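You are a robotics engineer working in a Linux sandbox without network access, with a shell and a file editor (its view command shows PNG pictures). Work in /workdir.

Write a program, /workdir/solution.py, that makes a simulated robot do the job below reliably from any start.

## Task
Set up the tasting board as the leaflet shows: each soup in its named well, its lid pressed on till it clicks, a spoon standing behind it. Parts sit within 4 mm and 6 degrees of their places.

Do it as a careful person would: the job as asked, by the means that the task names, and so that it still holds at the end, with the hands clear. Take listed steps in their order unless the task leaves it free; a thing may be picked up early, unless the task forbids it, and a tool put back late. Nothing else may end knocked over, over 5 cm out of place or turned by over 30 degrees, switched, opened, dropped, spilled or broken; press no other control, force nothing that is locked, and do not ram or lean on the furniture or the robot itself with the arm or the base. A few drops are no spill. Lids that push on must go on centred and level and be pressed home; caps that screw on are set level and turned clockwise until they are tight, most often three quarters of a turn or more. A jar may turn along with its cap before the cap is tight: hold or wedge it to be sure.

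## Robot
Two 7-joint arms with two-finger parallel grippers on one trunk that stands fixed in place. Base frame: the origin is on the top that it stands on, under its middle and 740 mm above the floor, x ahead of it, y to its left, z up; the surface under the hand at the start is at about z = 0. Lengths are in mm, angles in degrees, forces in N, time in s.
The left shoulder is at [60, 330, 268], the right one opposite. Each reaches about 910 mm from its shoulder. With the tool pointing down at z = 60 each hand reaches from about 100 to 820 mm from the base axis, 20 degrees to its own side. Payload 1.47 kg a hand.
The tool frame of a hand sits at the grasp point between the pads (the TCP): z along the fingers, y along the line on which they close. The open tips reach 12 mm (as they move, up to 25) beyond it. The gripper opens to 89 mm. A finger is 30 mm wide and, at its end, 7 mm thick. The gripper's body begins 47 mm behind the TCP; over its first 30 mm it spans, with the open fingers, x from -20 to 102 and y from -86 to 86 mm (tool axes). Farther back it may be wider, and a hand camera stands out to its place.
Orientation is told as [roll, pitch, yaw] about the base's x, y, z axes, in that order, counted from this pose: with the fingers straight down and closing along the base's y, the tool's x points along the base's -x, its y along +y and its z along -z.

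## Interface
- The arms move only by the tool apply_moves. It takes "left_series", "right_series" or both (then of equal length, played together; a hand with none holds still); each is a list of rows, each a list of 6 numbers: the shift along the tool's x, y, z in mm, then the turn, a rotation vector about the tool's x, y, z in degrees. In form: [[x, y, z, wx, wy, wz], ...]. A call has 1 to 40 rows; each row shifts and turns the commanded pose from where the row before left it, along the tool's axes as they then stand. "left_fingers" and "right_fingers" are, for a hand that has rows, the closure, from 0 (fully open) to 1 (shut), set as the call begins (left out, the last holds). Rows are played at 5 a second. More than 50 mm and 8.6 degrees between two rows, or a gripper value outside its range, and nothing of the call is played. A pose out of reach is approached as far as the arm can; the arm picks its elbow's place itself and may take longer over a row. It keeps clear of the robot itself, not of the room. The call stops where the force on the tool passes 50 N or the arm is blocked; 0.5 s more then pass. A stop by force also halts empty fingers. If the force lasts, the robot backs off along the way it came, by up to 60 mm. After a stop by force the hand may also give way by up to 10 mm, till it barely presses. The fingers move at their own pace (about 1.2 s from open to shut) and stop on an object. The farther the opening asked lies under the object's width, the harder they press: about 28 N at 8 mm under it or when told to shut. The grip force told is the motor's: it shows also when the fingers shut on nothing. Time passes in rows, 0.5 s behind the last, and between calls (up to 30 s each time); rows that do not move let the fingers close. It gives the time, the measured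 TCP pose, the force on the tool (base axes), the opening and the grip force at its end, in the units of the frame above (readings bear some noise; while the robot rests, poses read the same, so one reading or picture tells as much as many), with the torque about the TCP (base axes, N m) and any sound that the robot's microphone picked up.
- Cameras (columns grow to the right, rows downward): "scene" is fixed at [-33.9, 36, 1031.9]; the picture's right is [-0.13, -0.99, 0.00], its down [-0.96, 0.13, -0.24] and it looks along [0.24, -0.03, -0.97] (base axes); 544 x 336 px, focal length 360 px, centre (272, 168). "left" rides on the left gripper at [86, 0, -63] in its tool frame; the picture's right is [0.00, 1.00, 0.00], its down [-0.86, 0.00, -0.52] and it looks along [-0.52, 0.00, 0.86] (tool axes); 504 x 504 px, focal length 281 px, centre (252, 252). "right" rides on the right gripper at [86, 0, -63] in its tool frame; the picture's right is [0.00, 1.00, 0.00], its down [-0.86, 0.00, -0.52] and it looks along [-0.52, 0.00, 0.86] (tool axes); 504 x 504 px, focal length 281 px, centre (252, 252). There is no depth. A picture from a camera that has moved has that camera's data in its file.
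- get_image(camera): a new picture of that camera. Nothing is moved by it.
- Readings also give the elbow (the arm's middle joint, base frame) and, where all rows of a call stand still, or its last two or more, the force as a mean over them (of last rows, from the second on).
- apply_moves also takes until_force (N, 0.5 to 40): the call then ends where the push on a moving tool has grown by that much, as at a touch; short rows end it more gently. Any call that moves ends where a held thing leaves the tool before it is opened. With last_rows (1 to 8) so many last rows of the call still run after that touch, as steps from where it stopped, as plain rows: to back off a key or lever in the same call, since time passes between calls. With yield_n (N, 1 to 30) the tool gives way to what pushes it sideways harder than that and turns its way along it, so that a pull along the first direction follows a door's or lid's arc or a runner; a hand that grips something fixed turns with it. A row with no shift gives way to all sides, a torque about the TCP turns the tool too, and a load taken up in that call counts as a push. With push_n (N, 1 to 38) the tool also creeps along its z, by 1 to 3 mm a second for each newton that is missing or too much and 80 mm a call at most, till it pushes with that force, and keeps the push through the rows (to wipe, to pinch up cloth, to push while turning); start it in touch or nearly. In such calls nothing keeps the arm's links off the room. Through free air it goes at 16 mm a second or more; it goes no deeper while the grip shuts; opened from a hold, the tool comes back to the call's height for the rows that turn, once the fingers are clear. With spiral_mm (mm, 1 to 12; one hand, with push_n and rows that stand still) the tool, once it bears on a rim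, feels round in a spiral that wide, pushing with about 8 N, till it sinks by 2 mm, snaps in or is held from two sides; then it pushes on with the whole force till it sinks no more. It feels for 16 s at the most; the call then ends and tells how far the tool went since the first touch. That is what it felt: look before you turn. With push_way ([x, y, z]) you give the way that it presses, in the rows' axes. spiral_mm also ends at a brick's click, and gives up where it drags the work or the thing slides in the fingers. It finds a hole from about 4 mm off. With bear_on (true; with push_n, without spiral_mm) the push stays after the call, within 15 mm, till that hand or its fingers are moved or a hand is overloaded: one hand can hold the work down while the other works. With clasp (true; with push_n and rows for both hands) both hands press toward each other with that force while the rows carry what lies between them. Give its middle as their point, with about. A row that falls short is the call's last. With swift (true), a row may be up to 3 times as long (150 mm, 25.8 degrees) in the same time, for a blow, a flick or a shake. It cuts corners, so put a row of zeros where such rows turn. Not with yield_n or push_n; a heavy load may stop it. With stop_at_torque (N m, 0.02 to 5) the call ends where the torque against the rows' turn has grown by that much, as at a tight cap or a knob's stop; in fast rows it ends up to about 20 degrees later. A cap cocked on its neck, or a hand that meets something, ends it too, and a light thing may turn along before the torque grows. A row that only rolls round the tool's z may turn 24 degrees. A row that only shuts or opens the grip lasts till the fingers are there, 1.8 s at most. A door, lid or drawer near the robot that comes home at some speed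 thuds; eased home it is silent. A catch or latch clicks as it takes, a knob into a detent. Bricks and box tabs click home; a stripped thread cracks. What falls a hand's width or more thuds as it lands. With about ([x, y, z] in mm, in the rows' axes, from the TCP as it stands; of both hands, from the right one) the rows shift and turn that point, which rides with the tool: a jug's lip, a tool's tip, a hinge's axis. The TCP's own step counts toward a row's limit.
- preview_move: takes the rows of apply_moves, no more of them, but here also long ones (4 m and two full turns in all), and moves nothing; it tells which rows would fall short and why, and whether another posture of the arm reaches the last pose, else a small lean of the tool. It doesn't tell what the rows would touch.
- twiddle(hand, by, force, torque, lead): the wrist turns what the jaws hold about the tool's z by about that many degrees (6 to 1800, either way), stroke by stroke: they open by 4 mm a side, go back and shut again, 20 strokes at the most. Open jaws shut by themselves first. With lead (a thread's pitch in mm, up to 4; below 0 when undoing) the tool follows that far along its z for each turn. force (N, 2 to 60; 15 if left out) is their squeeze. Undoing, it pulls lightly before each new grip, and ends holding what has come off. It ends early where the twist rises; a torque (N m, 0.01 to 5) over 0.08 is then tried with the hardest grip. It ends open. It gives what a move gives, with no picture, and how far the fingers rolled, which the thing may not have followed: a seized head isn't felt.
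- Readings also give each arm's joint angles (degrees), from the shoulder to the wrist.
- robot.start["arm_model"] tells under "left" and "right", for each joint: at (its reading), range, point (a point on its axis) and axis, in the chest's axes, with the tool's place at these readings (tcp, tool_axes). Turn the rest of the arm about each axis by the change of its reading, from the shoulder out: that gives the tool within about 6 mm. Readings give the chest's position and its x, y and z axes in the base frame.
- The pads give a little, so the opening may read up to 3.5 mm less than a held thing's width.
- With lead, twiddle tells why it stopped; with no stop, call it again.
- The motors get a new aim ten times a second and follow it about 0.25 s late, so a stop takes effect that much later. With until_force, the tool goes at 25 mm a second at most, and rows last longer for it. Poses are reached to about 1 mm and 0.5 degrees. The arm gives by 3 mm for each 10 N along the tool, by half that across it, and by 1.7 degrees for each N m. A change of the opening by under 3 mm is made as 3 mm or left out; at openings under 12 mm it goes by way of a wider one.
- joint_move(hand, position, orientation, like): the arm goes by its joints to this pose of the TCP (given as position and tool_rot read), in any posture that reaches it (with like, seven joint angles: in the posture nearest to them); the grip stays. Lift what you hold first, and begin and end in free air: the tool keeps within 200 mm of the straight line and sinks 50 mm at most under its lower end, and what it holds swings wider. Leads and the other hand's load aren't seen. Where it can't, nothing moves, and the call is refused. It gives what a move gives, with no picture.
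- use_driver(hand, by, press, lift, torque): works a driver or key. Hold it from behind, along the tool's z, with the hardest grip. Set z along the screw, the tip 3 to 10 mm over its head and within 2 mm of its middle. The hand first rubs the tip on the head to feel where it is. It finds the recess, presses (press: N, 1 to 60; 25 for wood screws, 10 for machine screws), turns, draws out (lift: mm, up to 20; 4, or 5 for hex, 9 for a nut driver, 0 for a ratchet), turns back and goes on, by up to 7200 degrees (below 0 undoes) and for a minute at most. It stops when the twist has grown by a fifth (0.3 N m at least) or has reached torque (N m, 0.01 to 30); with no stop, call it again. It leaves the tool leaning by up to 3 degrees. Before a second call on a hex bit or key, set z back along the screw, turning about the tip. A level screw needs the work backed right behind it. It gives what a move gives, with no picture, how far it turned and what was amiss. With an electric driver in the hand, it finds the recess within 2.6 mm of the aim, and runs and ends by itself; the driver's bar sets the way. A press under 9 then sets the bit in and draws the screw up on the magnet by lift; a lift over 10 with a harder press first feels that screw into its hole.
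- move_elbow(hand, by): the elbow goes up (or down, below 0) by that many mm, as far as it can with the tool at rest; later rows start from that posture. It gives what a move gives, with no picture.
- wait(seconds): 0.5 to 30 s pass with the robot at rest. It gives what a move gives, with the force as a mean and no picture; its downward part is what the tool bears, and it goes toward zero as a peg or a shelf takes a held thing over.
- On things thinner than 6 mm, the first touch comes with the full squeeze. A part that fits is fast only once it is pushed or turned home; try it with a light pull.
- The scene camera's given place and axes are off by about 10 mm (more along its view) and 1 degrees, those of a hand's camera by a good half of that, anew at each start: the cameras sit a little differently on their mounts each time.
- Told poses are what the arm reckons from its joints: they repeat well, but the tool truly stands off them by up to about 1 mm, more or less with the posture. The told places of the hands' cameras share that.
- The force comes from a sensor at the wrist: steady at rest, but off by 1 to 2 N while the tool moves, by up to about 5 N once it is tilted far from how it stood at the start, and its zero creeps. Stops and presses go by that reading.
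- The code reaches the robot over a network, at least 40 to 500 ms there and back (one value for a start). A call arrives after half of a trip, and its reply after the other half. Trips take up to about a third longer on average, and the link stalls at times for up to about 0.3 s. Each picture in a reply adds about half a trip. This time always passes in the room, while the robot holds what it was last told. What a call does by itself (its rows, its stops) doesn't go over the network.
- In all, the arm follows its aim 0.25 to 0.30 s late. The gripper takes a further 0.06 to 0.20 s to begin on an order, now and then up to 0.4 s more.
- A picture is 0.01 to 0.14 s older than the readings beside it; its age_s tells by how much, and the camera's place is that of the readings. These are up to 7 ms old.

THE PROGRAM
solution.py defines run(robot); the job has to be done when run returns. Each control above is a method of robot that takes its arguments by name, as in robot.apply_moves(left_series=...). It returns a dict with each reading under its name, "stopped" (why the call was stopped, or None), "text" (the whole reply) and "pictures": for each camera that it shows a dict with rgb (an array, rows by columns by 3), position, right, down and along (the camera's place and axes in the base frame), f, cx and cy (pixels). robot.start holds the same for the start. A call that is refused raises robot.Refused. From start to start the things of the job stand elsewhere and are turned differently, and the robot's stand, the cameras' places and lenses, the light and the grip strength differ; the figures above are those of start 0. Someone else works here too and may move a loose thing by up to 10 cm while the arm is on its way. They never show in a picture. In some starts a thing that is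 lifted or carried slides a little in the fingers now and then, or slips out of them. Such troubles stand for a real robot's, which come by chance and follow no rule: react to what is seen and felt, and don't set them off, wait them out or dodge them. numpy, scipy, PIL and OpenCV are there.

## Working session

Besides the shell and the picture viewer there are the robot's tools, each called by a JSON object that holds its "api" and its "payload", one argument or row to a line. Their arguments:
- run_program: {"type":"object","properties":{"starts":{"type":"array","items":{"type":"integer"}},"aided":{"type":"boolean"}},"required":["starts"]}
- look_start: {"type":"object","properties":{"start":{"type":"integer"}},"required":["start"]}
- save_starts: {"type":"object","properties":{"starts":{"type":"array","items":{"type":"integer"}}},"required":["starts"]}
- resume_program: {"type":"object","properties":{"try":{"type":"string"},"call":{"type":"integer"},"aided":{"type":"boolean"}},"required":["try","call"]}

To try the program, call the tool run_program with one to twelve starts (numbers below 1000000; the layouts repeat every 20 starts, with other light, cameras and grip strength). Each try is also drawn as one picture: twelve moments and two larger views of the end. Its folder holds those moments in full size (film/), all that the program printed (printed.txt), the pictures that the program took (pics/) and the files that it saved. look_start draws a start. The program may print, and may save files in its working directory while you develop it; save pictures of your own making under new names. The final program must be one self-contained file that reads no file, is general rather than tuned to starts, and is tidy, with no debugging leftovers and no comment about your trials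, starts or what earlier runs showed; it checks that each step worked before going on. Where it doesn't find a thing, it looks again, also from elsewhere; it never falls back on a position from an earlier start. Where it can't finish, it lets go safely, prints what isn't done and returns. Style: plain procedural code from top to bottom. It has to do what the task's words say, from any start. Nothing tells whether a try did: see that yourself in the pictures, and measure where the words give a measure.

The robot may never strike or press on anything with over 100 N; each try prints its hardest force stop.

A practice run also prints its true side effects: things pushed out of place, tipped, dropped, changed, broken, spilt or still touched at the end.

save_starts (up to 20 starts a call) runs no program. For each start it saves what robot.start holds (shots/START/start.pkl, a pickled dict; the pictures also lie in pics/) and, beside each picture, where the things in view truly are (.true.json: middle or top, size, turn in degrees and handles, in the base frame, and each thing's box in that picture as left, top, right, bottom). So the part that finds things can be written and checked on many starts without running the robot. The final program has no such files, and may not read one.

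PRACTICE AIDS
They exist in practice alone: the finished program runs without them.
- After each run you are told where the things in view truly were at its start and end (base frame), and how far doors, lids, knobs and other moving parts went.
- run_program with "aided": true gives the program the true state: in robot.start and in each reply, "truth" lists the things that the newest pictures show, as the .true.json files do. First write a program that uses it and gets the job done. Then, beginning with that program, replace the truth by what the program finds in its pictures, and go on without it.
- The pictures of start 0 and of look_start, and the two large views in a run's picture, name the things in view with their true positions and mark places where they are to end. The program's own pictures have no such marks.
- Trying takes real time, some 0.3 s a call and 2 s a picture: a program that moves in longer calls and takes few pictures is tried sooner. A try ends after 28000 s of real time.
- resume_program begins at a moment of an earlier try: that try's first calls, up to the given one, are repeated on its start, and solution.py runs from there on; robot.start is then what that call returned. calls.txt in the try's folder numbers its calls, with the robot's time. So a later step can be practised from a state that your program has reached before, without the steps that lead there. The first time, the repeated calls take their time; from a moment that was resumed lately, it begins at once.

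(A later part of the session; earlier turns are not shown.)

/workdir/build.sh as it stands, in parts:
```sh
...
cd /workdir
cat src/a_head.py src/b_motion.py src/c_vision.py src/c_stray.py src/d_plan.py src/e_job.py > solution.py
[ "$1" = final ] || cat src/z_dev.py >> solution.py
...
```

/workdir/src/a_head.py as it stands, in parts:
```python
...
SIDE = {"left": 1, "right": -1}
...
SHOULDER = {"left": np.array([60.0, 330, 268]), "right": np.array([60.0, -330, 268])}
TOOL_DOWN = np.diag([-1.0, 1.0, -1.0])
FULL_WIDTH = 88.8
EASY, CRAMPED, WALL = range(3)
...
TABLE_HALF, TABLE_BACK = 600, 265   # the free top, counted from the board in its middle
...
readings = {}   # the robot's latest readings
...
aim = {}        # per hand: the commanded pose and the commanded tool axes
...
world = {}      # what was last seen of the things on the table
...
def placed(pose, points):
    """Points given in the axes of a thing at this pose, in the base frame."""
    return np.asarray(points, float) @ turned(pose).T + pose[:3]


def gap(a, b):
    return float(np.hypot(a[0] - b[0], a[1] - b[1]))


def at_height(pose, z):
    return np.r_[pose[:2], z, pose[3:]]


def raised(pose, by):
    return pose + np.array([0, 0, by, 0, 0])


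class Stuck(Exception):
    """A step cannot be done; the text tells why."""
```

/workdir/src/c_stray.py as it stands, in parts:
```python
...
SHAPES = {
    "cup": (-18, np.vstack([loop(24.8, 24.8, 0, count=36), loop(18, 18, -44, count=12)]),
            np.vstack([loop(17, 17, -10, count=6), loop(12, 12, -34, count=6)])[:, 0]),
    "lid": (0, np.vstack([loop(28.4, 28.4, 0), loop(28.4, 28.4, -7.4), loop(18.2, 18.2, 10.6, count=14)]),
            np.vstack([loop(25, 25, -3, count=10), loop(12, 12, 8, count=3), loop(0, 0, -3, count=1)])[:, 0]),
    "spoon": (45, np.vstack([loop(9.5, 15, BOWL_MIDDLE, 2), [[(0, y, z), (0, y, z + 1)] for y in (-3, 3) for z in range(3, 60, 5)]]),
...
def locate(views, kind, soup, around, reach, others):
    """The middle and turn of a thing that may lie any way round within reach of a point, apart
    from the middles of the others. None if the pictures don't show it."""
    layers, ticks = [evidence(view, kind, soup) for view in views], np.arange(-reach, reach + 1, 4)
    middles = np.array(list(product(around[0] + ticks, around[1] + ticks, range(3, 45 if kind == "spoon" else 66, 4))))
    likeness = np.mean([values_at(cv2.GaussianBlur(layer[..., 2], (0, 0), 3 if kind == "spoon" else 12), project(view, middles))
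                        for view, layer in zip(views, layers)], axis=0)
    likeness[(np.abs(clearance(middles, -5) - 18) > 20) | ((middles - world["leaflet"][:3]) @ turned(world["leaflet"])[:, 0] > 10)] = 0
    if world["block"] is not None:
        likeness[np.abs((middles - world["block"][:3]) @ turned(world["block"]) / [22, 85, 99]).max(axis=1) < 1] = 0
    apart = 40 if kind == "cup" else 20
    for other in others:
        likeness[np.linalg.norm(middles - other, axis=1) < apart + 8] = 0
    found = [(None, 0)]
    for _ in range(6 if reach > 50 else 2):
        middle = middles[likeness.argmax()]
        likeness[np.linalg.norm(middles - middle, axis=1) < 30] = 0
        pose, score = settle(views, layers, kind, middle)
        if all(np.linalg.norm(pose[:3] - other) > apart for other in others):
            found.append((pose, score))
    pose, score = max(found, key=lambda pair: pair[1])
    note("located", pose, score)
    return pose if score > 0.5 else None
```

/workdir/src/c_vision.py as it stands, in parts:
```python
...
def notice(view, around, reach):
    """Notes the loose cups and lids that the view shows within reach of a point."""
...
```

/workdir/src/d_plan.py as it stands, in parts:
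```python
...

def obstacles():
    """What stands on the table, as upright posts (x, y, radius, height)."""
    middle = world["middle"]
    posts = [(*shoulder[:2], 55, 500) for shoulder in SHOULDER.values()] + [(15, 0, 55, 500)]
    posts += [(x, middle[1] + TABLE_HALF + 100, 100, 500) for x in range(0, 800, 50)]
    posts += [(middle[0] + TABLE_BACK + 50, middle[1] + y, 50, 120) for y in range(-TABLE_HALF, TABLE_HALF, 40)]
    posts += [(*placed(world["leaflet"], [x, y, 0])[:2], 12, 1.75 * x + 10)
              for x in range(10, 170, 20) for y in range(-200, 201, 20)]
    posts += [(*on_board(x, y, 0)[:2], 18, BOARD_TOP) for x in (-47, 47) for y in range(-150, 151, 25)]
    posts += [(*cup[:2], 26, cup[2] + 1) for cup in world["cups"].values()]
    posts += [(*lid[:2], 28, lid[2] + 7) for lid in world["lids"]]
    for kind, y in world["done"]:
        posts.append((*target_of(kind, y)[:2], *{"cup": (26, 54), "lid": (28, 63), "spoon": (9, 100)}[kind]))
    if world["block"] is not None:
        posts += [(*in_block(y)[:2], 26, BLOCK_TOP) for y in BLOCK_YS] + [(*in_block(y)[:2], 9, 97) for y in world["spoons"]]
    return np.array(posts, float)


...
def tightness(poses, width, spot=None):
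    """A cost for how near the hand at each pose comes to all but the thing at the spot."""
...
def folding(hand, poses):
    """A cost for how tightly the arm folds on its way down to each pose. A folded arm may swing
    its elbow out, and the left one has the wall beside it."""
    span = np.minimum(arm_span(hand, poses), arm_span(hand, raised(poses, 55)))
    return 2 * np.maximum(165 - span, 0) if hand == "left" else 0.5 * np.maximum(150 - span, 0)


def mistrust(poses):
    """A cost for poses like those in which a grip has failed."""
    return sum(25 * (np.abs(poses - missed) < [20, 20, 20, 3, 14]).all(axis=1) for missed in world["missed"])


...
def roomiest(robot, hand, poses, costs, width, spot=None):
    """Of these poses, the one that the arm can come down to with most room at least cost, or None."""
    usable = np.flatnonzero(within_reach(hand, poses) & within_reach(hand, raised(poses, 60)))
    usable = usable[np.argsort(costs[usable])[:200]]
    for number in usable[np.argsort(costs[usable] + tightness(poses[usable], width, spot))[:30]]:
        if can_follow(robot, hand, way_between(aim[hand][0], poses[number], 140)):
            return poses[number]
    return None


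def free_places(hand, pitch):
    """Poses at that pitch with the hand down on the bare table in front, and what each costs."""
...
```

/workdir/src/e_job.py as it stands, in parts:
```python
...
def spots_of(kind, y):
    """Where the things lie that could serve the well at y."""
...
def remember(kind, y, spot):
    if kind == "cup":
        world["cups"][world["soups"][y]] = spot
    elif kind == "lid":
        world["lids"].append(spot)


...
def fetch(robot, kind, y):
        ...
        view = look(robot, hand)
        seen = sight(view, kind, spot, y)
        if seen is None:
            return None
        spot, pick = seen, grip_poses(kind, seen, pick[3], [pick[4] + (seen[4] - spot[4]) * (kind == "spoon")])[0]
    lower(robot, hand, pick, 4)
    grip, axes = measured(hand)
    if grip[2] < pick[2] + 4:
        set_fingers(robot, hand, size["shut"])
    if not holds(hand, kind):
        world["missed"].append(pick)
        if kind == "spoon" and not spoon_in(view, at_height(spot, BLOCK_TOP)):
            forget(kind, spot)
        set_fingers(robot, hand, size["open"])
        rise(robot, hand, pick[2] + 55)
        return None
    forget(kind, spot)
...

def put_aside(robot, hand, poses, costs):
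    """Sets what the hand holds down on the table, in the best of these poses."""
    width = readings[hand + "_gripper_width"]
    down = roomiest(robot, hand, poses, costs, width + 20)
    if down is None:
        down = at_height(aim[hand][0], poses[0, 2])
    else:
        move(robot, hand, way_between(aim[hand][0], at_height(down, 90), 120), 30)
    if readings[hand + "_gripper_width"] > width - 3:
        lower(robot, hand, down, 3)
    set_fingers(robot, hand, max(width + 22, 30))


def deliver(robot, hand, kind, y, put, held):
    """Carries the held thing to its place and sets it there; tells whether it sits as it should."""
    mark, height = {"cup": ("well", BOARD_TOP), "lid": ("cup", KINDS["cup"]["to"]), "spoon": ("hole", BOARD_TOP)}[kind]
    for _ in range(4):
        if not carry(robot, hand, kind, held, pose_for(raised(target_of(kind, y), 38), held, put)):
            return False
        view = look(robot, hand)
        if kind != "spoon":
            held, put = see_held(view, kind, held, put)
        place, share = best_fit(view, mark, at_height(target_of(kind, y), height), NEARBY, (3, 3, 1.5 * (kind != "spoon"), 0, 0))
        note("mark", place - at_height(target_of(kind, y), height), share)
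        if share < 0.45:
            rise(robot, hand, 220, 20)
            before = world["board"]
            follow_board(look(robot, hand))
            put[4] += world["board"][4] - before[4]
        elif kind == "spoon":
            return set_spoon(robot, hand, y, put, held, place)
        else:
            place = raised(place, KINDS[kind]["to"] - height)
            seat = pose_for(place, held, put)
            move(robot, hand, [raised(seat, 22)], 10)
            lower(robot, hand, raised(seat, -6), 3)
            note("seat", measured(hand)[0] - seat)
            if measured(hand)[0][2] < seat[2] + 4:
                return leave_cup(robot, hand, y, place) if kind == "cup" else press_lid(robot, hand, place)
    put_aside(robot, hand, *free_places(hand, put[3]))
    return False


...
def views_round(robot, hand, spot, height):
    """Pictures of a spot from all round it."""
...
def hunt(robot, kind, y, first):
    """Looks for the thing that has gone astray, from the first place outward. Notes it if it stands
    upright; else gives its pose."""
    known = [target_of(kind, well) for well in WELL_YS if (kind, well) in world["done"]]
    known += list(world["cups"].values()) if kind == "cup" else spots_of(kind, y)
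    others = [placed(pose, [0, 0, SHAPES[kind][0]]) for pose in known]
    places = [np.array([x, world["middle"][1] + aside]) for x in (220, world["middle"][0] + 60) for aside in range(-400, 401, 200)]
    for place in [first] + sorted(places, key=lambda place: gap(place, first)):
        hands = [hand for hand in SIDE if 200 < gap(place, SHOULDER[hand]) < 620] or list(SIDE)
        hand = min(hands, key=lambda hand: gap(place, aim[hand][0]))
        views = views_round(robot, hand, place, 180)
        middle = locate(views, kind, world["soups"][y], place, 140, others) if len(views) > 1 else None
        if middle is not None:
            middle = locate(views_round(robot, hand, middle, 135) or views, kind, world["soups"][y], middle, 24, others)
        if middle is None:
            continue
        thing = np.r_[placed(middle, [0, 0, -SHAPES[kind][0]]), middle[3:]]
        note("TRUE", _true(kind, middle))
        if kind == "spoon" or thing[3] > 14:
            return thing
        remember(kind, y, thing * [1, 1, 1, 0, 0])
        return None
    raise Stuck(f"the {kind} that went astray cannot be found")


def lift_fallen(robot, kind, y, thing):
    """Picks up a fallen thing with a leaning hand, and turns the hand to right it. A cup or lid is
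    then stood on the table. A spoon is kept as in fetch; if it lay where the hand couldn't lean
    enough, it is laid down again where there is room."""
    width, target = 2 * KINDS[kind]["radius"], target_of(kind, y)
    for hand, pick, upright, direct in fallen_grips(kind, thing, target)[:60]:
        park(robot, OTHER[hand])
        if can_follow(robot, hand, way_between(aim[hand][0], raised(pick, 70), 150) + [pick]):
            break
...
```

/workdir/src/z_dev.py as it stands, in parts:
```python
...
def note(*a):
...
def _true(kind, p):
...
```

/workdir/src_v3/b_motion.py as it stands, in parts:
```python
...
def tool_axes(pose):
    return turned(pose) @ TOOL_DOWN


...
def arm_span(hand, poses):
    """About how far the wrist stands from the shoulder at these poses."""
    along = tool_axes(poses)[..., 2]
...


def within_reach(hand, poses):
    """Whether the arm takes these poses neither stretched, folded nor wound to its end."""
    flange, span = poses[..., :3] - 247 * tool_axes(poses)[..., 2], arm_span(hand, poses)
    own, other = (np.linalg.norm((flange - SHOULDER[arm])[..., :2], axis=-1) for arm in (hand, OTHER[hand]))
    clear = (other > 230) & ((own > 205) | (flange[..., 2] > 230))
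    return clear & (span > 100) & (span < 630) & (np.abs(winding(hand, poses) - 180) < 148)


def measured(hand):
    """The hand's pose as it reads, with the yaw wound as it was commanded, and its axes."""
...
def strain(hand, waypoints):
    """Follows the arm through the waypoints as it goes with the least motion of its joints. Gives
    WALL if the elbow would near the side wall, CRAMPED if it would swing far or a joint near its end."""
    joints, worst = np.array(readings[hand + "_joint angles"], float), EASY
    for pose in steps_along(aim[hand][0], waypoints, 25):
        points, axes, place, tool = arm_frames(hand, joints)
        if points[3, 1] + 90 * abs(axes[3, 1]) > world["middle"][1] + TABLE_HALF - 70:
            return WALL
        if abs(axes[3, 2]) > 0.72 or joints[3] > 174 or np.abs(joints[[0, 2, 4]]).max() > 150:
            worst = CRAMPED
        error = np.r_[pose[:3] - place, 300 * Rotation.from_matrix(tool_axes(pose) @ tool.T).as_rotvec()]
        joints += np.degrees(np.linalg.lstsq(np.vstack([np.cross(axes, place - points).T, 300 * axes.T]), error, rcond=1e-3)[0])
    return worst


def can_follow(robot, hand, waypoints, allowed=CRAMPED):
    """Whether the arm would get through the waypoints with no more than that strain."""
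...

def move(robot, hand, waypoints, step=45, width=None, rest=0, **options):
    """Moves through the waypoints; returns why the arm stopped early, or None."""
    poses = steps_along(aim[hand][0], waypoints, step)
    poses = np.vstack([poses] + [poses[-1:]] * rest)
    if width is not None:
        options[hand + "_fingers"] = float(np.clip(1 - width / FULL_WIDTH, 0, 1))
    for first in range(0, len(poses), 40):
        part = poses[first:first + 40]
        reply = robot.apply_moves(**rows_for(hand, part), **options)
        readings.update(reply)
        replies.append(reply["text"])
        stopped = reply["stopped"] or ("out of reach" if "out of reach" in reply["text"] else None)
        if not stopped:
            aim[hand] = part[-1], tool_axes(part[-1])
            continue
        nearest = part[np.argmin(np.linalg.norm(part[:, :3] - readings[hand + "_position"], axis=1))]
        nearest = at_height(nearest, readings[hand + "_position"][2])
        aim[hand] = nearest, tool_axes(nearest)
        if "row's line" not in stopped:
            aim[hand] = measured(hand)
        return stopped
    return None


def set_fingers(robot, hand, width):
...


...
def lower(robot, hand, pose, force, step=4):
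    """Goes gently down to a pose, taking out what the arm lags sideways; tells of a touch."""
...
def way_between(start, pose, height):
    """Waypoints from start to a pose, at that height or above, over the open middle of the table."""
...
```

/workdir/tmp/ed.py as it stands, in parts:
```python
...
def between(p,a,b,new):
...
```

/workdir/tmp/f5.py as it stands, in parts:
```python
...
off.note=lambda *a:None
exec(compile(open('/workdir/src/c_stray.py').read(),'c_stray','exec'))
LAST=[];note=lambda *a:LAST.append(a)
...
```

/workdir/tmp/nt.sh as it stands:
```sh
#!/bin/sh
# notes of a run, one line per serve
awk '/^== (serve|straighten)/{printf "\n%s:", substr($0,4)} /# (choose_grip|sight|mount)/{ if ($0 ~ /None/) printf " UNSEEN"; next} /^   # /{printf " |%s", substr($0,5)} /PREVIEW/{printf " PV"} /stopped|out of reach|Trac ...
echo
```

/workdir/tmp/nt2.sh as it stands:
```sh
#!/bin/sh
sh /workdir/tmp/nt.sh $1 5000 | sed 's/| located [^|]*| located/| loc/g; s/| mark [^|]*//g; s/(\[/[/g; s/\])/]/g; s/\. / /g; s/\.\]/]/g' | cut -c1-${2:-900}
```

```bash
cd /workdir; ls runs | tail -3; sh tmp/nt2.sh runs/031_start15 1100; sh tmp/nt2.sh runs/032_start0 1400; grep -c leant runs/03[12]*/log.txt
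```

```text
030_start8
031_start15
032_start0
 | {'pkl': '/workdir/runs/016_start15/l034.pkl', 't': 59.1, 'kind': 'cup', 'seed': 4} 59.1
serve cup 120: | LET GO | loc [374.5 56.7 40.4 44.8 -33.5] 0.78 | TRUE [([-3.5, 2.3, -3.4], 45)] | fallen grip left [383.9 50.5 63.7 0 146.5] 44.81 | loc [198.2 83 27.8 2.2 22.6] 0.86 | TRUE [([-0.2, -1 , -4.8], 0)] | held cup [-0.2 -0.4 0.2] -0.16 0.92 | seat [0.3 0.1 0.3 -0.1 0.2] | cup [-0 0.6 0.5] 0.92
serve cup 40: | LET GO | loc [363.2 -20.4 41.5 32.5 -156.5] 0.83 | TRUE [([0.8, 0.4, -4.5], 34)] | fallen grip left [355.3 -23.8 66.9 0 33.5] 32.13 !!275.9 ['the left forearm leant on something, up to 65 N', 'hardest press of base, trunk or arm so far: 31 N', !!276.8 ['the left forearm leant on something, up to 34 N', 'hardest press of base, trunk or arm so far: 31 N', !!277.8 ['the left forearm leant on something, up to 52 N', 'hardest press of base, trunk or arm so far: 50 N', !!278.8 ['the left forearm leant on something, up to 38 N', 'hardest press of base, trunk or arm so far: 50 N', !!279.7 ['the left forearm leant on something, up to 39 N', 'hardest press of base, trunk or arm so far: 50 N', !!280.6 ['the left forearm leant on something, up to 41 N', 'hardest press of base, trunk or arm so far: 50 N', !!281.5 ['the left forearm leant on something, up to 41 N', 'hardest press of base, trunk or arm so far: 50 N', !!282.4 ['the left forearm leant on something, up to 40 N', 'hardest press of base, trunk or arm so far: 50 N', | loc [266.5 161.6 18.5 179.1 -105.4] 0.72 | TRUE [([-0.
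serve cup -40: | LET GO | loc [367 -77.2 49.7 1.3 69.3] 0.81 | TRUE [([-1 , 0.2, -3.7], 0)] | held cup [-0.3 0.1 1 ] -0.28 0.92 | seat [-0 0 -0.6 0.1 -0.1] | cup [-0.1 0.4 0.1] 0.91
serve cup -120: | LET GO | held cup [-2.4 0.4 9.3] -1.01 0.76 | seat [-0.2 -0 0.6 -0 0.2] | cup [-0.3 0.2 0.8] 0.91

 | {'pkl': '/workdir/runs/016_start0/l031.pkl', 't': 49.4, 'kind': 'cup', 'seed': 5} 49.4
serve cup 120: | LET GO | loc [318.2 104.1 40.1 43.9 -100.6] 0.84 | TRUE [([-0.2, 2.9, -3.1], 45)] | fallen grip left [316.1 93.2 63.5 0 79.4] 43.89 | loc [384.8 293.2 27.9 1.1 -70.2] 0.87 | TRUE [([0.2, -1.2, -4.9], 0)] | held cup [-0.5 -0.4 1.2] 0.04 0.92 | seat [0.4 -0.4 -0.9] | cup [0.8 -0.5 0.7] 0.89
serve cup 40: | LET GO | loc [325.6 30.3 40.4 53.3 -15.1] 0.81 | TRUE [([-3.6, 0.7, -2.4], 52)] | fallen grip left [338 26.9 61.9 0 164.9] 53.28 | loc [380.7 295.3 28.5 1.6 81.3] 0.92 | TRUE [([0.3, -0.3, -5.5], 0)] | held cup [0.3 -0 0.8] -0.22 0.91 | seat [-0.2 -0.2 -1.3 0.1 -0.1] | cup [-0.4 -0.1 -0] 0.84
serve cup -40: | LET GO | loc [180.7 -40.1 26.5 1.2 -10.9] 0.82 | TRUE [([1.3, -1.9, -3.5], 0)] | held cup [0.5 0.6 0.3] -0.56 0.96 | seat [-0.5 -0 -0.6 -0.2 -0.1] | cup [-0.2 0.8 0.1] 0.88
serve cup -120: | LET GO | loc [316.9 -129.3 43.9 65.1 -147.9] 0.5 | TRUE [([-1.9, -1.7, -5.9], 55)] | fallen grip left [304.6 -137 62.5 0 32.1] 65.1 | loc [418.6 337.4 25.8 9.1 -2.1] 0.4 | loc [104.7 351.2 26.6 105.4 23.4] 0.53 | located [108 347.5 25.9 106 18 ] 0.52 | TRUE [([315 , -9.5, -2.9], 0)] PV PV PV | STUCK no hand can get at the fallen cup

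runs/031_start15/log.txt:9
runs/032_start0/log.txt:0
```

```bash
cd /workdir && sh tmp/nt2.sh runs/031_start15 3000 | sed -n 3p | cut -c1080-; grep -n -B14 -A3 -m1 leant runs/031_start15/log.txt | sed 's/ F \[[^]]*\]//; s/_fingers//' | cut -c1-250; python3 - <<'EOF'
import re
L=open('/workdir/runs/031_start15/log.txt').read().split('\n')
for l in L:
    if 'leant' in l: print(l[l.index("['the"):][:420]);break
EOF
```

```text
4] 0.72 | TRUE [([-0.5, 0.4, 4.5], 180)] PV | fallen grip right [254.5 158.2 16.6 70 -165.4] -109.54 PV PV !!364.9 ['right hand out of reach, approached as far as the arm can: row 1 (row 1: the arm would meet the other | loc [198.6 118.5 20.1 80.2 -136.8] 0.65 | TRUE [([4.4, 1.5, 1.9], 81)] | fallen grip left [188.8 109.3 35.3 -10 43.2] 70.24 | loc [164.6 76.8 27.6 4.1 7.4] 0.84 | TRUE [([-0.6, -0.8, -4.6], 0)] | held cup [0.3 -0.2 0.6] -0.35 0.93 | seat [-0.1 -0.2 -0.7 -0.1 0.2] | cup [-0.2 -0.1 -0] 0.92
139-107 l apply {'left': 0.0} [362.6, -21.1, 135.0] [0.0, 0.0, 5.8] w 88.8 q [2, 9, 48, 126, -8, 48, -119] t 253.3 
140-108 l PIC split d[1.4, 1.1, -98.0] z[-1.0, 75.0] yaw172.0 tilt34
141-   # located [ 363.2  -20.4   41.5   32.5 -156.5] 0.83
142-   # TRUE [(array([ 0.8,  0.4, -4.5]), 34)]
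143-== lift_fallen cup 40
144-   # fallen grip left [355.3 -23.8  66.9   0.   33.5] 32.13
145-110 l apply {'left': 0.23} [355.0, -25.1, 137.4] [-0.1, -0.1, 33.3] w 68.1 q [5, 7, 46, 127, -7, 48, -91] t 257.8 
146-111 l apply  [355.4, -25.3, 97.1] [0.0, 0.0, 33.3] w 67.5 q [7, 13, 44, 129, -14, 43, -86] t 259.7 
147-112 l apply {'until_force': 3} [354.8, -23.7, 75.3] [-0.1, 0.0, 33.3] w 67.5 q [8, 16, 42, 130, -17, 40, -84] t 261.3 
148-113 l apply {'until_force': 3} [355.5, -24.2, 65.2] [-0.1, 0.0, 33.3] w 67.5 q [9, 18, 41, 130, -19, 38, -83] t 263.2 
149-114 l apply {'left': 0.52} [355.3, -24.1, 65.3] [0.0, 0.0, 33.8] w 50.1 q [9, 18, 41, 130, -19, 38, -82] t 265.2 
150-115 l apply  [345.1, -29.9, 85.6] [0.0, 0.0, 33.8] w 50.1 q [9, 14, 43, 130, -15, 41, -84] t 266.9 
151-116 l apply  [344.6, -29.7, 127.9] [0.0, 0.0, 33.8] w 50.1 q [6, 8, 46, 128, -8, 47, -89] t 268.6 
152-== put_aside left
153:118 l apply  [221.8, 84.2, 118.9] [-0.2, 32.2, 150.3] w 50.1 q [54, -43, 6, 181, -42, 17, 68] t 275.9 ['the left forearm leant on something, up to 65 N', 'hardest press of base, trunk or arm so far: 31 N', 'stopped in row 24 (left hand): the arm 
154-119 l apply {'until_force': 3} [222.7, 85.6, 118.0] [-0.3, 32.1, 150.6] w 50.1 q [54, -43, 6, 181, -42, 18, 69] t 276.8 ['the left forearm leant on something, up to 34 N', 'hardest press of base, trunk or arm so far: 31 N', 'stopped in row 1 (lef
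155-120 l apply {'left': 0.19} [223.7, 87.3, 117.5] [-0.8, 31.9, 150.6] w 71.7 q [54, -43, 6, 181, -43, 18, 69] t 277.8 ['the left forearm leant on something, up to 52 N', 'hardest press of base, trunk or arm so far: 50 N', 'stopped in row 1 (left ha
156-121 l apply {'left': 0.19} [224.2, 88.1, 116.8] [-0.9, 31.9, 150.7] w 71.7 q [55, -43, 5, 181, -44, 18, 69] t 278.8 ['the left forearm leant on something, up to 38 N', 'hardest press of base, trunk or arm so far: 50 N', 'stopped in row 1 (left ha
['the left forearm leant on something, up to 65 N', 'hardest press of base, trunk or arm so far: 31 N', 'stopped in row 24 (left hand): the arm was blocked (forearm on something outside); the commanded pose is now the measured one']
```

```bash
cd /workdir && cat > tmp/e10.py <<'EOF'
import sys; sys.path.insert(0,'tmp'); from ed import *
sub('b_motion.py','''    return clear & (span > 100) & (span < 630)''','''    return clear & (span > LEAST_SPAN[hand]) & (span < 630)''')
sub('a_head.py','''TOOL_DOWN =''','''LEAST_SPAN = {"left": 140, "right": 100}   # a folded arm may swing its elbow out, and on the left is a wall
TOOL_DOWN =''')
sub('d_plan.py','''    """A cost for how tightly the arm folds on its way down to each pose. A folded arm may swing
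    its elbow out, and the left one has the wall beside it."""
    span = np.minimum(arm_span(hand, poses), arm_span(hand, raised(poses, 55)))
    return 2 * np.maximum(165 - span, 0) if hand == "left" else 0.5 * np.maximum(150 - span, 0)
''','''    """A cost for how tightly the arm folds on its way down to each pose."""
    span = np.minimum(arm_span(hand, poses), arm_span(hand, raised(poses, 55)))
    return 2 * np.maximum(165 - span, 0) if hand == "left" else 0.5 * np.maximum(150 - span, 0)
''')
sub('d_plan.py','''    usable = np.flatnonzero(within_reach(hand, poses) & within_reach(hand, raised(poses, 60)))
    usable = usable[np.argsort(costs[usable])[:200]]
    for number in usable[np.argsort(costs[usable] + tightness(poses[usable], width, spot))[:30]]:
        if can_follow(robot, hand, way_between(aim[hand][0], poses[number], 140)):
            return poses[number]
    return None''','''    usable = np.flatnonzero(within_reach(hand, poses) & within_reach(hand, raised(poses, 60)))
    costs = costs + folding(hand, poses) + mistrust(poses)
    usable = usable[np.argsort(costs[usable])[:200]]
    usable = usable[np.argsort(costs[usable] + tightness(poses[usable], width, spot))]
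    for count, allowed in ((10, EASY), (40, CRAMPED)):
        for pose in poses[usable[:count]]:
            if can_follow(robot, hand, way_between(aim[hand][0], pose, 140), allowed):
                return pose
    return None''')
sub('b_motion.py','''    WALL if the elbow would near the side wall, CRAMPED if it would swing far or a joint near its end."""
    joints, worst = np.array(readings[hand + "_joint angles"], float), EASY
''','''    WALL if the elbow might meet the side wall, CRAMPED if it would swing far or a joint near its end."""
    joints, worst = np.array(readings[hand + "_joint angles"], float), EASY
    fold = max(joints[3] + 0.5, 177) if hand == "left" else np.inf
''')
sub('b_motion.py','''> world["middle"][1] + TABLE_HALF - 70:''','''> world["middle"][1] + TABLE_HALF - 70 or joints[3] > fold:''')
sub('b_motion.py','''        nearest = part[np.argmin(np.linalg.norm(part[:, :3] - readings[hand + "_position"], axis=1))]
        nearest = at_height(nearest, readings[hand + "_position"][2])
        aim[hand] = nearest, tool_axes(nearest)
        if "row's line" not in stopped:
            aim[hand] = measured(hand)
        return stopped
''','''        reached = np.argmin(np.linalg.norm(part[:, :3] - readings[hand + "_position"], axis=1))
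        back = np.vstack([aim[hand][0], part[:reached]])[:-5:-1]
        nearest = at_height(part[reached], readings[hand + "_position"][2])
        aim[hand] = nearest, tool_axes(nearest)
        if "row's line" not in stopped:
            aim[hand] = measured(hand)
        if "leant on" in reply["text"] and retreat:
            move(robot, hand, back, retreat=False)
        return stopped
''')
sub('b_motion.py','''width=None, rest=0, **options):
    """Moves through the waypoints; returns why the arm stopped early, or None."""''','''width=None, rest=0, retreat=True, **options):
    """Moves through the waypoints; returns why the arm stopped early, or None. An arm that has
    run into something goes back a little along its way."""''')
between('e_job.py','def put_aside(','def deliver(','''def put_aside(robot, hand, poses, costs):
    """Sets what the hand holds down on the table, in the best of these poses that it gets to."""
    width = readings[hand + "_gripper_width"]
    for _ in range(3):
        down = roomiest(robot, hand, poses, costs, width + 20)
        if down is None or not move(robot, hand, way_between(aim[hand][0], at_height(down, 90), 120), 30):
            break
        world["missed"].append(down)
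        if readings[hand + "_gripper_width"] < width - 3:
            break
    if readings[hand + "_gripper_width"] > width - 3:
        lower(robot, hand, at_height(aim[hand][0], poses[0, 2]), 3)
    set_fingers(robot, hand, max(width + 22, 30))


''')
sub('c_stray.py','''    from the middles of the others. None if the pictures don't show it."""''','''    from the middles of the others, and how well the pictures bear that out."""''')
sub('c_stray.py','''    apart = 40 if kind == "cup" else 20
''','''    for x, y, radius, _ in fixtures():
        likeness[np.hypot(middles[:, 0] - x, middles[:, 1] - y) < radius + 20] = 0
    apart = 40 if kind == "cup" else 20
''')
sub('c_stray.py','''    pose, score = max(found, key=lambda pair: pair[1])
    note("located", pose, score)
    return pose if score > 0.5 else None
''','''    note("located", *max(found, key=lambda pair: pair[1]))
    return max(found, key=lambda pair: pair[1])
''')
sub('d_plan.py','''def obstacles():
    """What stands on the table, as upright posts (x, y, radius, height)."""
    middle = world["middle"]
''','''def fixtures():
    """The robot's stands, the side wall and the stock at the back, as upright posts (x, y, radius, height)."""
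    middle = world["middle"]
''')
sub('d_plan.py','''    posts += [(middle[0] + TABLE_BACK + 50, middle[1] + y, 50, 120) for y in range(-TABLE_HALF, TABLE_HALF, 40)]
''','''    return posts + [(middle[0] + TABLE_BACK + 50, middle[1] + y, 50, 120) for y in range(-TABLE_HALF, TABLE_HALF, 40)]


def obstacles():
    """All that stands on the table, as such posts."""
    posts = fixtures()
''')
between('e_job.py','    for place in [first] + sorted(places','def lift_fallen','''    best, best_score = None, 0.35
    for place in [first] + sorted(places, key=lambda place: gap(place, first)):
        hands = [hand for hand in SIDE if 200 < gap(place, SHOULDER[hand]) < 620] or list(SIDE)
        hand = min(hands, key=lambda hand: gap(place, aim[hand][0]))
        views = views_round(robot, hand, place, 180)
        middle, score = locate(views, kind, world["soups"][y], place, 140, others) if len(views) > 1 else (None, 0)
        if score > 0.35:
            closer = views_round(robot, hand, middle, 135)
            middle, score = locate(closer if len(closer) > 1 else views, kind, world["soups"][y], middle, 24, others)
        if score > best_score:
            best, best_score = middle, score
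        if best_score > 0.5:
            break
        if kind == "cup":
            for view in views:
                notice(view, place, 200)
            if spots_of(kind, y):
                return None
    if best is None:
        raise Stuck(f"the {kind} that went astray cannot be found")
    thing = np.r_[placed(best, [0, 0, -SHAPES[kind][0]]), best[3:]]
    note("TRUE", _true(kind, best))
    if kind == "spoon" or thing[3] > 14:
        return thing
    remember(kind, y, thing * [1, 1, 1, 0, 0])
    return None


''')
EOF
python3 tmp/e10.py; ./build.sh; cd tmp; python3 k3.py 030_start2 016_start0 016_start10 016_start17 016_start13 | cut -c1-150; python3 f5.py cup 30 032_start0 | tail -5; cd ..; grep -h "q \[" runs/016_*/log.txt runs/030_start[12458]/log.txt | grep -E '^[0-9]+ l' | awk '{match($0,/q \[[^]]*\]/); split(substr($0,RSTART+3,RLENGTH-4),q,","); if(q[4]>174) print $4,$5,$6,$7,$8,$9,$10,$11,q[4]}' | sort | uniq | head -30
```

```text
1498 solution.py
030_start2 [151. 218.] l p-24 y90 sp163 room21/8 s1 | l p-32 y75 sp179 room25/7 s1 | l p-32 y90 sp194 room22/7 s1 | l p-24 y105 sp172 room15/8 s1 | l 
030_start2 [190. 362.] l p-24 y195 sp168 room30/8 s0 | l p-24 y180 sp166 room26/8 s0 | l p-24 y210 sp165 room30/8 s0 | l p-24 y165 sp160 room26/8 s1 |
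016_start0 [229. 331.] l p-16 y165 sp165 room30/9 s0 | l p-16 y180 sp167 room30/9 s0 | l p-16 y195 sp166 room30/9 s0 | l p-16 y210 sp160 room30/9 s1 |
016_start0 [146. 238.] l p-32 y105 sp185 room30/7 s1 | l p-24 y135 sp160 room25/8 s1 | l p-32 y90 sp174 room24/7 s1 | l p-32 y135 sp194 room26/7 s1 | 
016_start10 [130. 206.] l p-24 y90 sp168 room30/8 s1 | l p-24 y105 sp175 room30/8 s1 | l p-24 y120 sp177 room30/8 s1 | l p-24 y135 sp174 room30/8 s1 |
016_start10 [221. 299.] l p-16 y165 sp162 room30/9 s1 | l p-16 y180 sp161 room30/9 s1 | l p-16 y150 sp159 room30/9 s1 | l p-24 y120 sp173 room30/8 s1 
016_start17 [131. 226.] l p-32 y90 sp181 room29/7 s1 | l p-24 y120 sp160 room30/8 s1 | l p-32 y105 sp189 room30/7 s1 | l p-32 y120 sp193 room30/7 s1 |
016_start13 [169. 271.] l p-32 y120 sp181 room29/7 s1 | l p-32 y135 sp189 room30/7 s1 | l p-32 y150 sp192 room30/7 s0 | l p-32 y165 sp190 room30/7 s0 
032_start0/l258.pkl 4 black bean [383. 328. 181.] 0.39 err [-6, -1, 0] tilt 11/0
032_start0/l266.pkl 4 black bean [373. 387. 181.] 0.40 err [-5, -1, -1] tilt 9/0
032_start0/l274.pkl 4 black bean [373. 186. 182.] 0.36 absent
032_start0/l282.pkl 4 black bean [230. 388. 180.] 0.52 absent
032_start0/l290.pkl 4 black bean [230. 352. 136.] 0.52 absent
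[150.6, 218.5, 99.3] [-0.1, -8.0, 164.9] F [-0.1,  181
[150.6, 219.1, 80.8] [0.0, -16.1, 149.9] F [0.0,  176
[150.7, 218.4, 100.6] [0.0, -8.0, 164.9] F [-0.3,  181
[150.8, 218.7, 77.7] [0.0, -16.1, 150.0] F [-0.3,  177
[157.2, 214.7, 106.7] [0.8, -7.2, 150.2] F [-0.7,  180
[158.3, 214.8, 102.1] [0.0, -7.5, 151.1] F [-0.1,  180
[160.3, 215.6, 108.6] [-0.5, -7.5, 151.5] F [-0.3,  179
[167.2, 270.3, 81.1] [0.2, -24.1, 119.7] F [0.5,  175
[211.6, 184.9, 81.0] [0.0, 0.0, 105.0] F [0.4,  177
{'left_fingers': 0.21} [150.4, 218.9, 100.1] [-0.1, -8.2, 164.9]  181
{'left_fingers': 0.21} [150.6, 218.5, 99.3] [-0.1, -8.0, 164.9]  181
{'left_fingers': 0.21} [150.7, 218.3, 99.9] [-0.1, -8.2, 149.9]  180
{'left_fingers': 0.21} [158.0, 214.3, 97.2] [0.2, -7.4, 150.9]  180
{'left_fingers': 0.21} [212.6, 185.1, 99.5] [0.0, -0.1, 105.0]  175
{'left_fingers': 0.48} [130.0, 224.4, 46.2] [0.0, -24.1, 104.8]  176
{'left_fingers': 0.48} [147.4, 239.1, 46.2] [-0.1, -24.1, 105.0]  177
{'left_fingers': 0.48} [150.9, 218.8, 46.3] [0.0, -16.1, 149.9]  179
{'left_fingers': 0.48} [166.9, 270.5, 45.7] [0.2, -24.1, 119.7]  178
{'left_fingers': 0.48} [212.1, 184.8, 45.2] [-0.1, 0.0, 105.0]  180
{'left_fingers': 0.48} [222.5, 297.7, 46.0] [0.1, -16.1, 149.9]  175
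{'left_fingers': 0.48} [285.4, 373.6, 45.7] [-0.1, 0.0, 179.9]  175
{'until_force': 4} [129.6, 224.6, 46.0] [0.0, -24.1, 104.7]  176
{'until_force': 4} [130.8, 224.1, 56.5] [0.0, -24.1, 104.8]  175
{'until_force': 4} [146.6, 238.4, 56.1] [-0.1, -24.1, 105.0]  176
{'until_force': 4} [146.9, 238.8, 46.3] [-0.1, -24.1, 104.9]  177
{'until_force': 4} [150.6, 218.5, 99.3] [-0.1, -8.0, 164.9]  181
{'until_force': 4} [151.0, 218.7, 46.3] [0.0, -16.1, 150.0]  179
{'until_force': 4} [151.2, 218.8, 55.7] [0.0, -16.1, 150.0]  178
{'until_force': 4} [157.9, 216.1, 95.9] [0.0, -7.5, 151.0]  181
{'until_force': 4} [166.9, 270.5, 45.5] [0.2, -24.1, 119.7]  178
```

```bash
cd /workdir && cat src/a_head.py src/b_motion.py
```

```text
"""Sets up the soup tasting board: cups into their wells, lids pressed on, spoons stood behind.

Lengths are in mm and angles in degrees, in the base frame. A pose is (x, y, z, pitch, yaw).
For a hand, the pitch leans the tool about the line on which its fingers close, and the yaw
counts on past half a turn, so that it also tells how far the wrist is wound.
"""
from itertools import product

import cv2
import numpy as np
from scipy.ndimage import map_coordinates
from scipy.optimize import least_squares, minimize
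from scipy.spatial.transform import Rotation

SIDE = {"left": 1, "right": -1}
OTHER = {"left": "right", "right": "left"}
SHOULDER = {"left": np.array([60.0, 330, 268]), "right": np.array([60.0, -330, 268])}
LEAST_SPAN = {"left": 140, "right": 100}   # a folded arm may swing its elbow out, and on the left is a wall
TOOL_DOWN = np.diag([-1.0, 1.0, -1.0])
FULL_WIDTH = 88.8
EASY, CRAMPED, WALL = range(3)

# The board, in its own axes: x away from the label strip, y along the row of wells.
WELL_YS = (120, 40, -40, -120)
BOARD_TOP, HOLE_X = 22.6, 50.0
TABLE_HALF, TABLE_BACK = 600, 265   # the free top, counted from the board in its middle
BLOCK_YS = (66, 22, -22, -66)
BLOCK_TOP, BLOCK_FLOOR = 22.0, 6.0
BOWL_MIDDLE = 76.0                  # along a spoon from the end of its handle
TIP_ROUNDING = np.array([1.0, 0, 1.4])   # from that end to where its rounded outline shows
CARRY_HEIGHT = 32.0                 # of a carried thing's underside: enough to clear the board
PATIENCE = 2400                     # s after which nothing more is begun
SOUP_HUES = {"tomato": 15, "corn": 51, "split pea": 75}
DARK_SOUP = "black bean"

# A tint is log(red / green), log(blue / green). Per soup: the way in which the tint of its cup
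# differs from that of the wood, and by how much at least.
WOOD_TINT = (0.14, -0.2)
SOUP_TINTS = {"tomato": (1, 0, 0.08), "corn": (0, -1, 0.03), "split pea": (-0.8, -0.6, 0.05), "black bean": (-0.5, 0.87, 0.1)}

# A thing's pose is that of its marked point: a cup's rim, a lid's flange, a spoon's lower end.
# Per kind: that point's height over the thing's underside and its height where the thing belongs,
# how far the TCP stands above it in the grip, the thing's radius, and its width in the grip.
KINDS = {
    "cup": {"depth": 44.2, "to": 53.2, "above": 1.0, "radius": 26.0, "open": 70, "shut": 46, "width": 50},
    "lid": {"depth": 7.4, "to": 56.6, "above": 25.0, "radius": 28.4, "open": 52, "shut": 28, "width": 37},
    "spoon": {"depth": 0.0, "to": 9.0, "above": 73.0, "radius": 3.0, "open": 30, "shut": 0, "width": 6},
}
# Where along its axis a fallen thing may be gripped, the best place first.
FALLEN_GRIPS = {"cup": (-2,), "lid": (-3.7,), "spoon": (42, 33, 24, 15)}

readings = {}   # the robot's latest readings
replies = []    # what the robot has told of each move
aim = {}        # per hand: the commanded pose and the commanded tool axes
mount = {}      # per hand: how its camera really sits (a shift and a turn in the camera's axes)
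white = {}      # per hand: the colour that white has in its camera
world = {}      # what was last seen of the things on the table


def turned(pose):
    return Rotation.from_euler("yz", np.asarray(pose, float)[..., 3:5], degrees=True).as_matrix()


def placed(pose, points):
    """Points given in the axes of a thing at this pose, in the base frame."""
    return np.asarray(points, float) @ turned(pose).T + pose[:3]


def gap(a, b):
    return float(np.hypot(a[0] - b[0], a[1] - b[1]))


def at_height(pose, z):
    return np.r_[pose[:2], z, pose[3:]]


def raised(pose, by):
    return pose + np.array([0, 0, by, 0, 0])


class Stuck(Exception):
    """A step cannot be done; the text tells why."""


# ---------------------------------------------------------------- moving the arms

def tool_axes(pose):
    return turned(pose) @ TOOL_DOWN


def bearing(hand, pose):
    out = np.asarray(pose)[..., :2] - SHOULDER[hand][:2]
    return np.degrees(np.arctan2(out[..., 1], out[..., 0]))


def winding(hand, pose):
    """How far the last joint is turned, from 0 at one end of its range to 360 at the other."""
    return SIDE[hand] * (np.asarray(pose)[..., 4] - bearing(hand, pose))


def arm_span(hand, poses):
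    """About how far the wrist stands from the shoulder at these poses."""
    along = tool_axes(poses)[..., 2]
    flange = poses[..., :3] - 247 * along - SHOULDER[hand]
    depth = (flange * along).sum(axis=-1)
    return np.hypot(depth, np.sqrt((flange ** 2).sum(axis=-1) - depth ** 2) - 76)


def within_reach(hand, poses):
    """Whether the arm takes these poses neither stretched, folded nor wound to its end."""
    flange, span = poses[..., :3] - 247 * tool_axes(poses)[..., 2], arm_span(hand, poses)
    own, other = (np.linalg.norm((flange - SHOULDER[arm])[..., :2], axis=-1) for arm in (hand, OTHER[hand]))
    clear = (other > 230) & ((own > 205) | (flange[..., 2] > 230))
    return clear & (span > LEAST_SPAN[hand]) & (span < 630) & (np.abs(winding(hand, poses) - 180) < 148)


def measured(hand):
    """The hand's pose as it reads, with the yaw wound as it was commanded, and its axes."""
    place, turn = np.array(readings[hand + "_position"]), readings[hand + "_tool_rot"]
    axes = Rotation.from_euler("xyz", turn, degrees=True).as_matrix()
    wound = aim[hand][0][4] if hand in aim else bearing(hand, place) + SIDE[hand] * (readings[hand + "_joint angles"][6] + 180)
    yaw = np.degrees(np.arctan2(-axes[0, 1], axes[1, 1]))
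    pitch = np.degrees(np.arctan2(-axes[2, 0], axes[2, 2]))
    return np.r_[place, pitch, yaw + 360 * round((wound - yaw) / 360)], axes @ TOOL_DOWN


def steps_along(start, waypoints, step, turn=7.5):
    """Poses from start through the waypoints, a row apart, easing in and out of each long leg."""
    poses = []
    for end in np.array(waypoints, float):
        span = max(np.linalg.norm(end[:3] - start[:3]) / step, np.hypot(*(end[3:] - start[3:])) / turn)
        pace = np.ones(max(int(np.ceil(span)), 1))
        if span > 1.5 and 8 < step <= 50:
            pace = np.r_[0.4, pace, 0.4]
        poses += [start + (end - start) * part for part in np.cumsum(pace) / pace.sum()]
        start = end
    return np.array(poses)


def rows_for(hand, poses):
    place, axes = aim[hand][0][:3], aim[hand][1]
    rows = []
    for pose in poses:
        new_axes = tool_axes(pose)
        turn = Rotation.from_matrix(axes.T @ new_axes).as_rotvec(degrees=True)
        rows.append(np.r_[axes.T @ (pose[:3] - place), turn].tolist())
        place, axes = pose[:3], new_axes
    return {hand + "_series": rows}


def arm_frames(hand, joints):
    """A point on each joint's axis, those axes, and the tool's place and axes, at these angles."""
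    model, points, axes = readings["arm_model"][hand], [], []
    steps = Rotation.from_rotvec(model["axis"] * (joints - model["at"])[:, None], degrees=True).as_matrix()
    turn, shift = np.eye(3), np.array(readings["chest position"])
    for point, axis, step in zip(np.array(model["point"]), np.array(model["axis"]), steps):
        points.append(turn @ point + shift)
        axes.append(turn @ axis)
        turn, shift = turn @ step, shift + turn @ (point - step @ point)
    return np.array(points), np.array(axes), turn @ model["tcp"] + shift, turn @ np.transpose(model["tool_axes"])


def strain(hand, waypoints):
    """Follows the arm through the waypoints as it goes with the least motion of its joints. Gives
    WALL if the elbow might meet the side wall, CRAMPED if it would swing far or a joint near its end."""
    joints, worst = np.array(readings[hand + "_joint angles"], float), EASY
    fold = max(joints[3] + 0.5, 177) if hand == "left" else np.inf
    for pose in steps_along(aim[hand][0], waypoints, 25):
        points, axes, place, tool = arm_frames(hand, joints)
        if points[3, 1] + 90 * abs(axes[3, 1]) > world["middle"][1] + TABLE_HALF - 70 or joints[3] > fold:
            return WALL
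        if abs(axes[3, 2]) > 0.72 or joints[3] > 174 or np.abs(joints[[0, 2, 4]]).max() > 150:
            worst = CRAMPED
        error = np.r_[pose[:3] - place, 300 * Rotation.from_matrix(tool_axes(pose) @ tool.T).as_rotvec()]
        joints += np.degrees(np.linalg.lstsq(np.vstack([np.cross(axes, place - points).T, 300 * axes.T]), error, rcond=1e-3)[0])
    return worst


def can_follow(robot, hand, waypoints, allowed=CRAMPED):
    """Whether the arm would get through the waypoints with no more than that strain."""
    if strain(hand, waypoints) > allowed:
        return False
    try:
        reply = robot.preview_move(**rows_for(hand, steps_along(aim[hand][0], waypoints, 300, 45)))
    except robot.Refused:
        return False
    return "fall short" not in reply["text"]


def move(robot, hand, waypoints, step=45, width=None, rest=0, retreat=True, **options):
    """Moves through the waypoints; returns why the arm stopped early, or None. An arm that has
    run into something goes back a little along its way."""
    poses = steps_along(aim[hand][0], waypoints, step)
    poses = np.vstack([poses] + [poses[-1:]] * rest)
    if width is not None:
        options[hand + "_fingers"] = float(np.clip(1 - width / FULL_WIDTH, 0, 1))
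    for first in range(0, len(poses), 40):
        part = poses[first:first + 40]
        reply = robot.apply_moves(**rows_for(hand, part), **options)
        readings.update(reply)
        replies.append(reply["text"])
        stopped = reply["stopped"] or ("out of reach" if "out of reach" in reply["text"] else None)
        if not stopped:
            aim[hand] = part[-1], tool_axes(part[-1])
            continue
        reached = np.argmin(np.linalg.norm(part[:, :3] - readings[hand + "_position"], axis=1))
        back = np.vstack([aim[hand][0], part[:reached]])[:-5:-1]
        nearest = at_height(part[reached], readings[hand + "_position"][2])
        aim[hand] = nearest, tool_axes(nearest)
        if "row's line" not in stopped:
            aim[hand] = measured(hand)
        if "leant on" in reply["text"] and retreat:
            move(robot, hand, back, retreat=False)
        return stopped
    return None


def set_fingers(robot, hand, width):
    move(robot, hand, [aim[hand][0]], width=width)
    return readings[hand + "_gripper_width"]


def rise(robot, hand, z, step=30):
    """Goes straight up to that height, if the hand is lower."""
    top = at_height(aim[hand][0], z)
    for _ in range(3):
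        if aim[hand][0][2] < z - 0.5:
            move(robot, hand, [top], step)


def lower(robot, hand, pose, force, step=4):
    """Goes gently down to a pose, taking out what the arm lags sideways; tells of a touch."""
    for left, pace in ((10, 5), (0, step)):
        if aim[hand][0][2] > pose[2] + left + 0.5:
            lag = np.clip(aim[hand][0][:2] - measured(hand)[0][:2], -1.5, 1.5)
            if move(robot, hand, [pose + np.r_[lag, left, 0, 0]], pace, until_force=force):
                return True
    return False


def way_between(start, pose, height):
    """Waypoints from start to a pose, at that height or above, over the open middle of the table."""
    first, last = (at_height(place, max(place[2], height)) for place in (start, pose))
    way = [first, last, pose]
    if gap(first, last) > 90 or abs(first[4] - last[4]) > 20:
        way[1:1] = [np.r_[np.clip(place[0], 270, world["middle"][0] + 55), place[1:]] for place in (first, last)]
    return [place for place, before in zip(way, [start] + way) if np.abs(place - before).max() > 0.01] or [pose]


def travel(robot, hand, pose, height, step=45, width=None):
    """Takes an empty hand to a pose by way of that height; returns why it didn't get there, or None."""
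    park(robot, OTHER[hand])
    if strain(hand, way_between(aim[hand][0], pose, height)) == WALL:
        park(robot, hand)
    way = way_between(aim[hand][0], pose, height)
    return "no room for the elbow" if strain(hand, way) == WALL else move(robot, hand, way, step, width)


def park(robot, hand):
    """Takes the hand aside and sets the elbow up; the left one leans away from the wall."""
    side, here = SIDE[hand], aim[hand][0]
    pose = np.array([350, side * max(side * world["middle"][1] + 400, 340), 330, 0, side * 90.0])
    if np.abs(here - pose).max() < 10:
        return
    clear = np.r_[np.clip(here[0], 270, world["middle"][0] + 55), here[1], max(here[2], 260), here[3:]]
    if np.abs(clear - here).max() > 1:
        move(robot, hand, [at_height(here, max(here[2], 190)), clear])
    lean = 25 * (hand == "left")
    joints = [-side * bearing(hand, pose) - lean, -35, 0.7 * lean, 130, 0.4 * lean, 85, winding(hand, pose) - 180]
    try:
        readings.update(robot.joint_move(hand=hand, position=pose[:3].tolist(), orientation=[0.0, 0.0, pose[4]], like=joints))
        aim[hand] = pose, tool_axes(pose)
        if readings["stopped"]:
            aim[hand] = measured(hand)
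    except robot.Refused:
        move(robot, hand, [pose])
```

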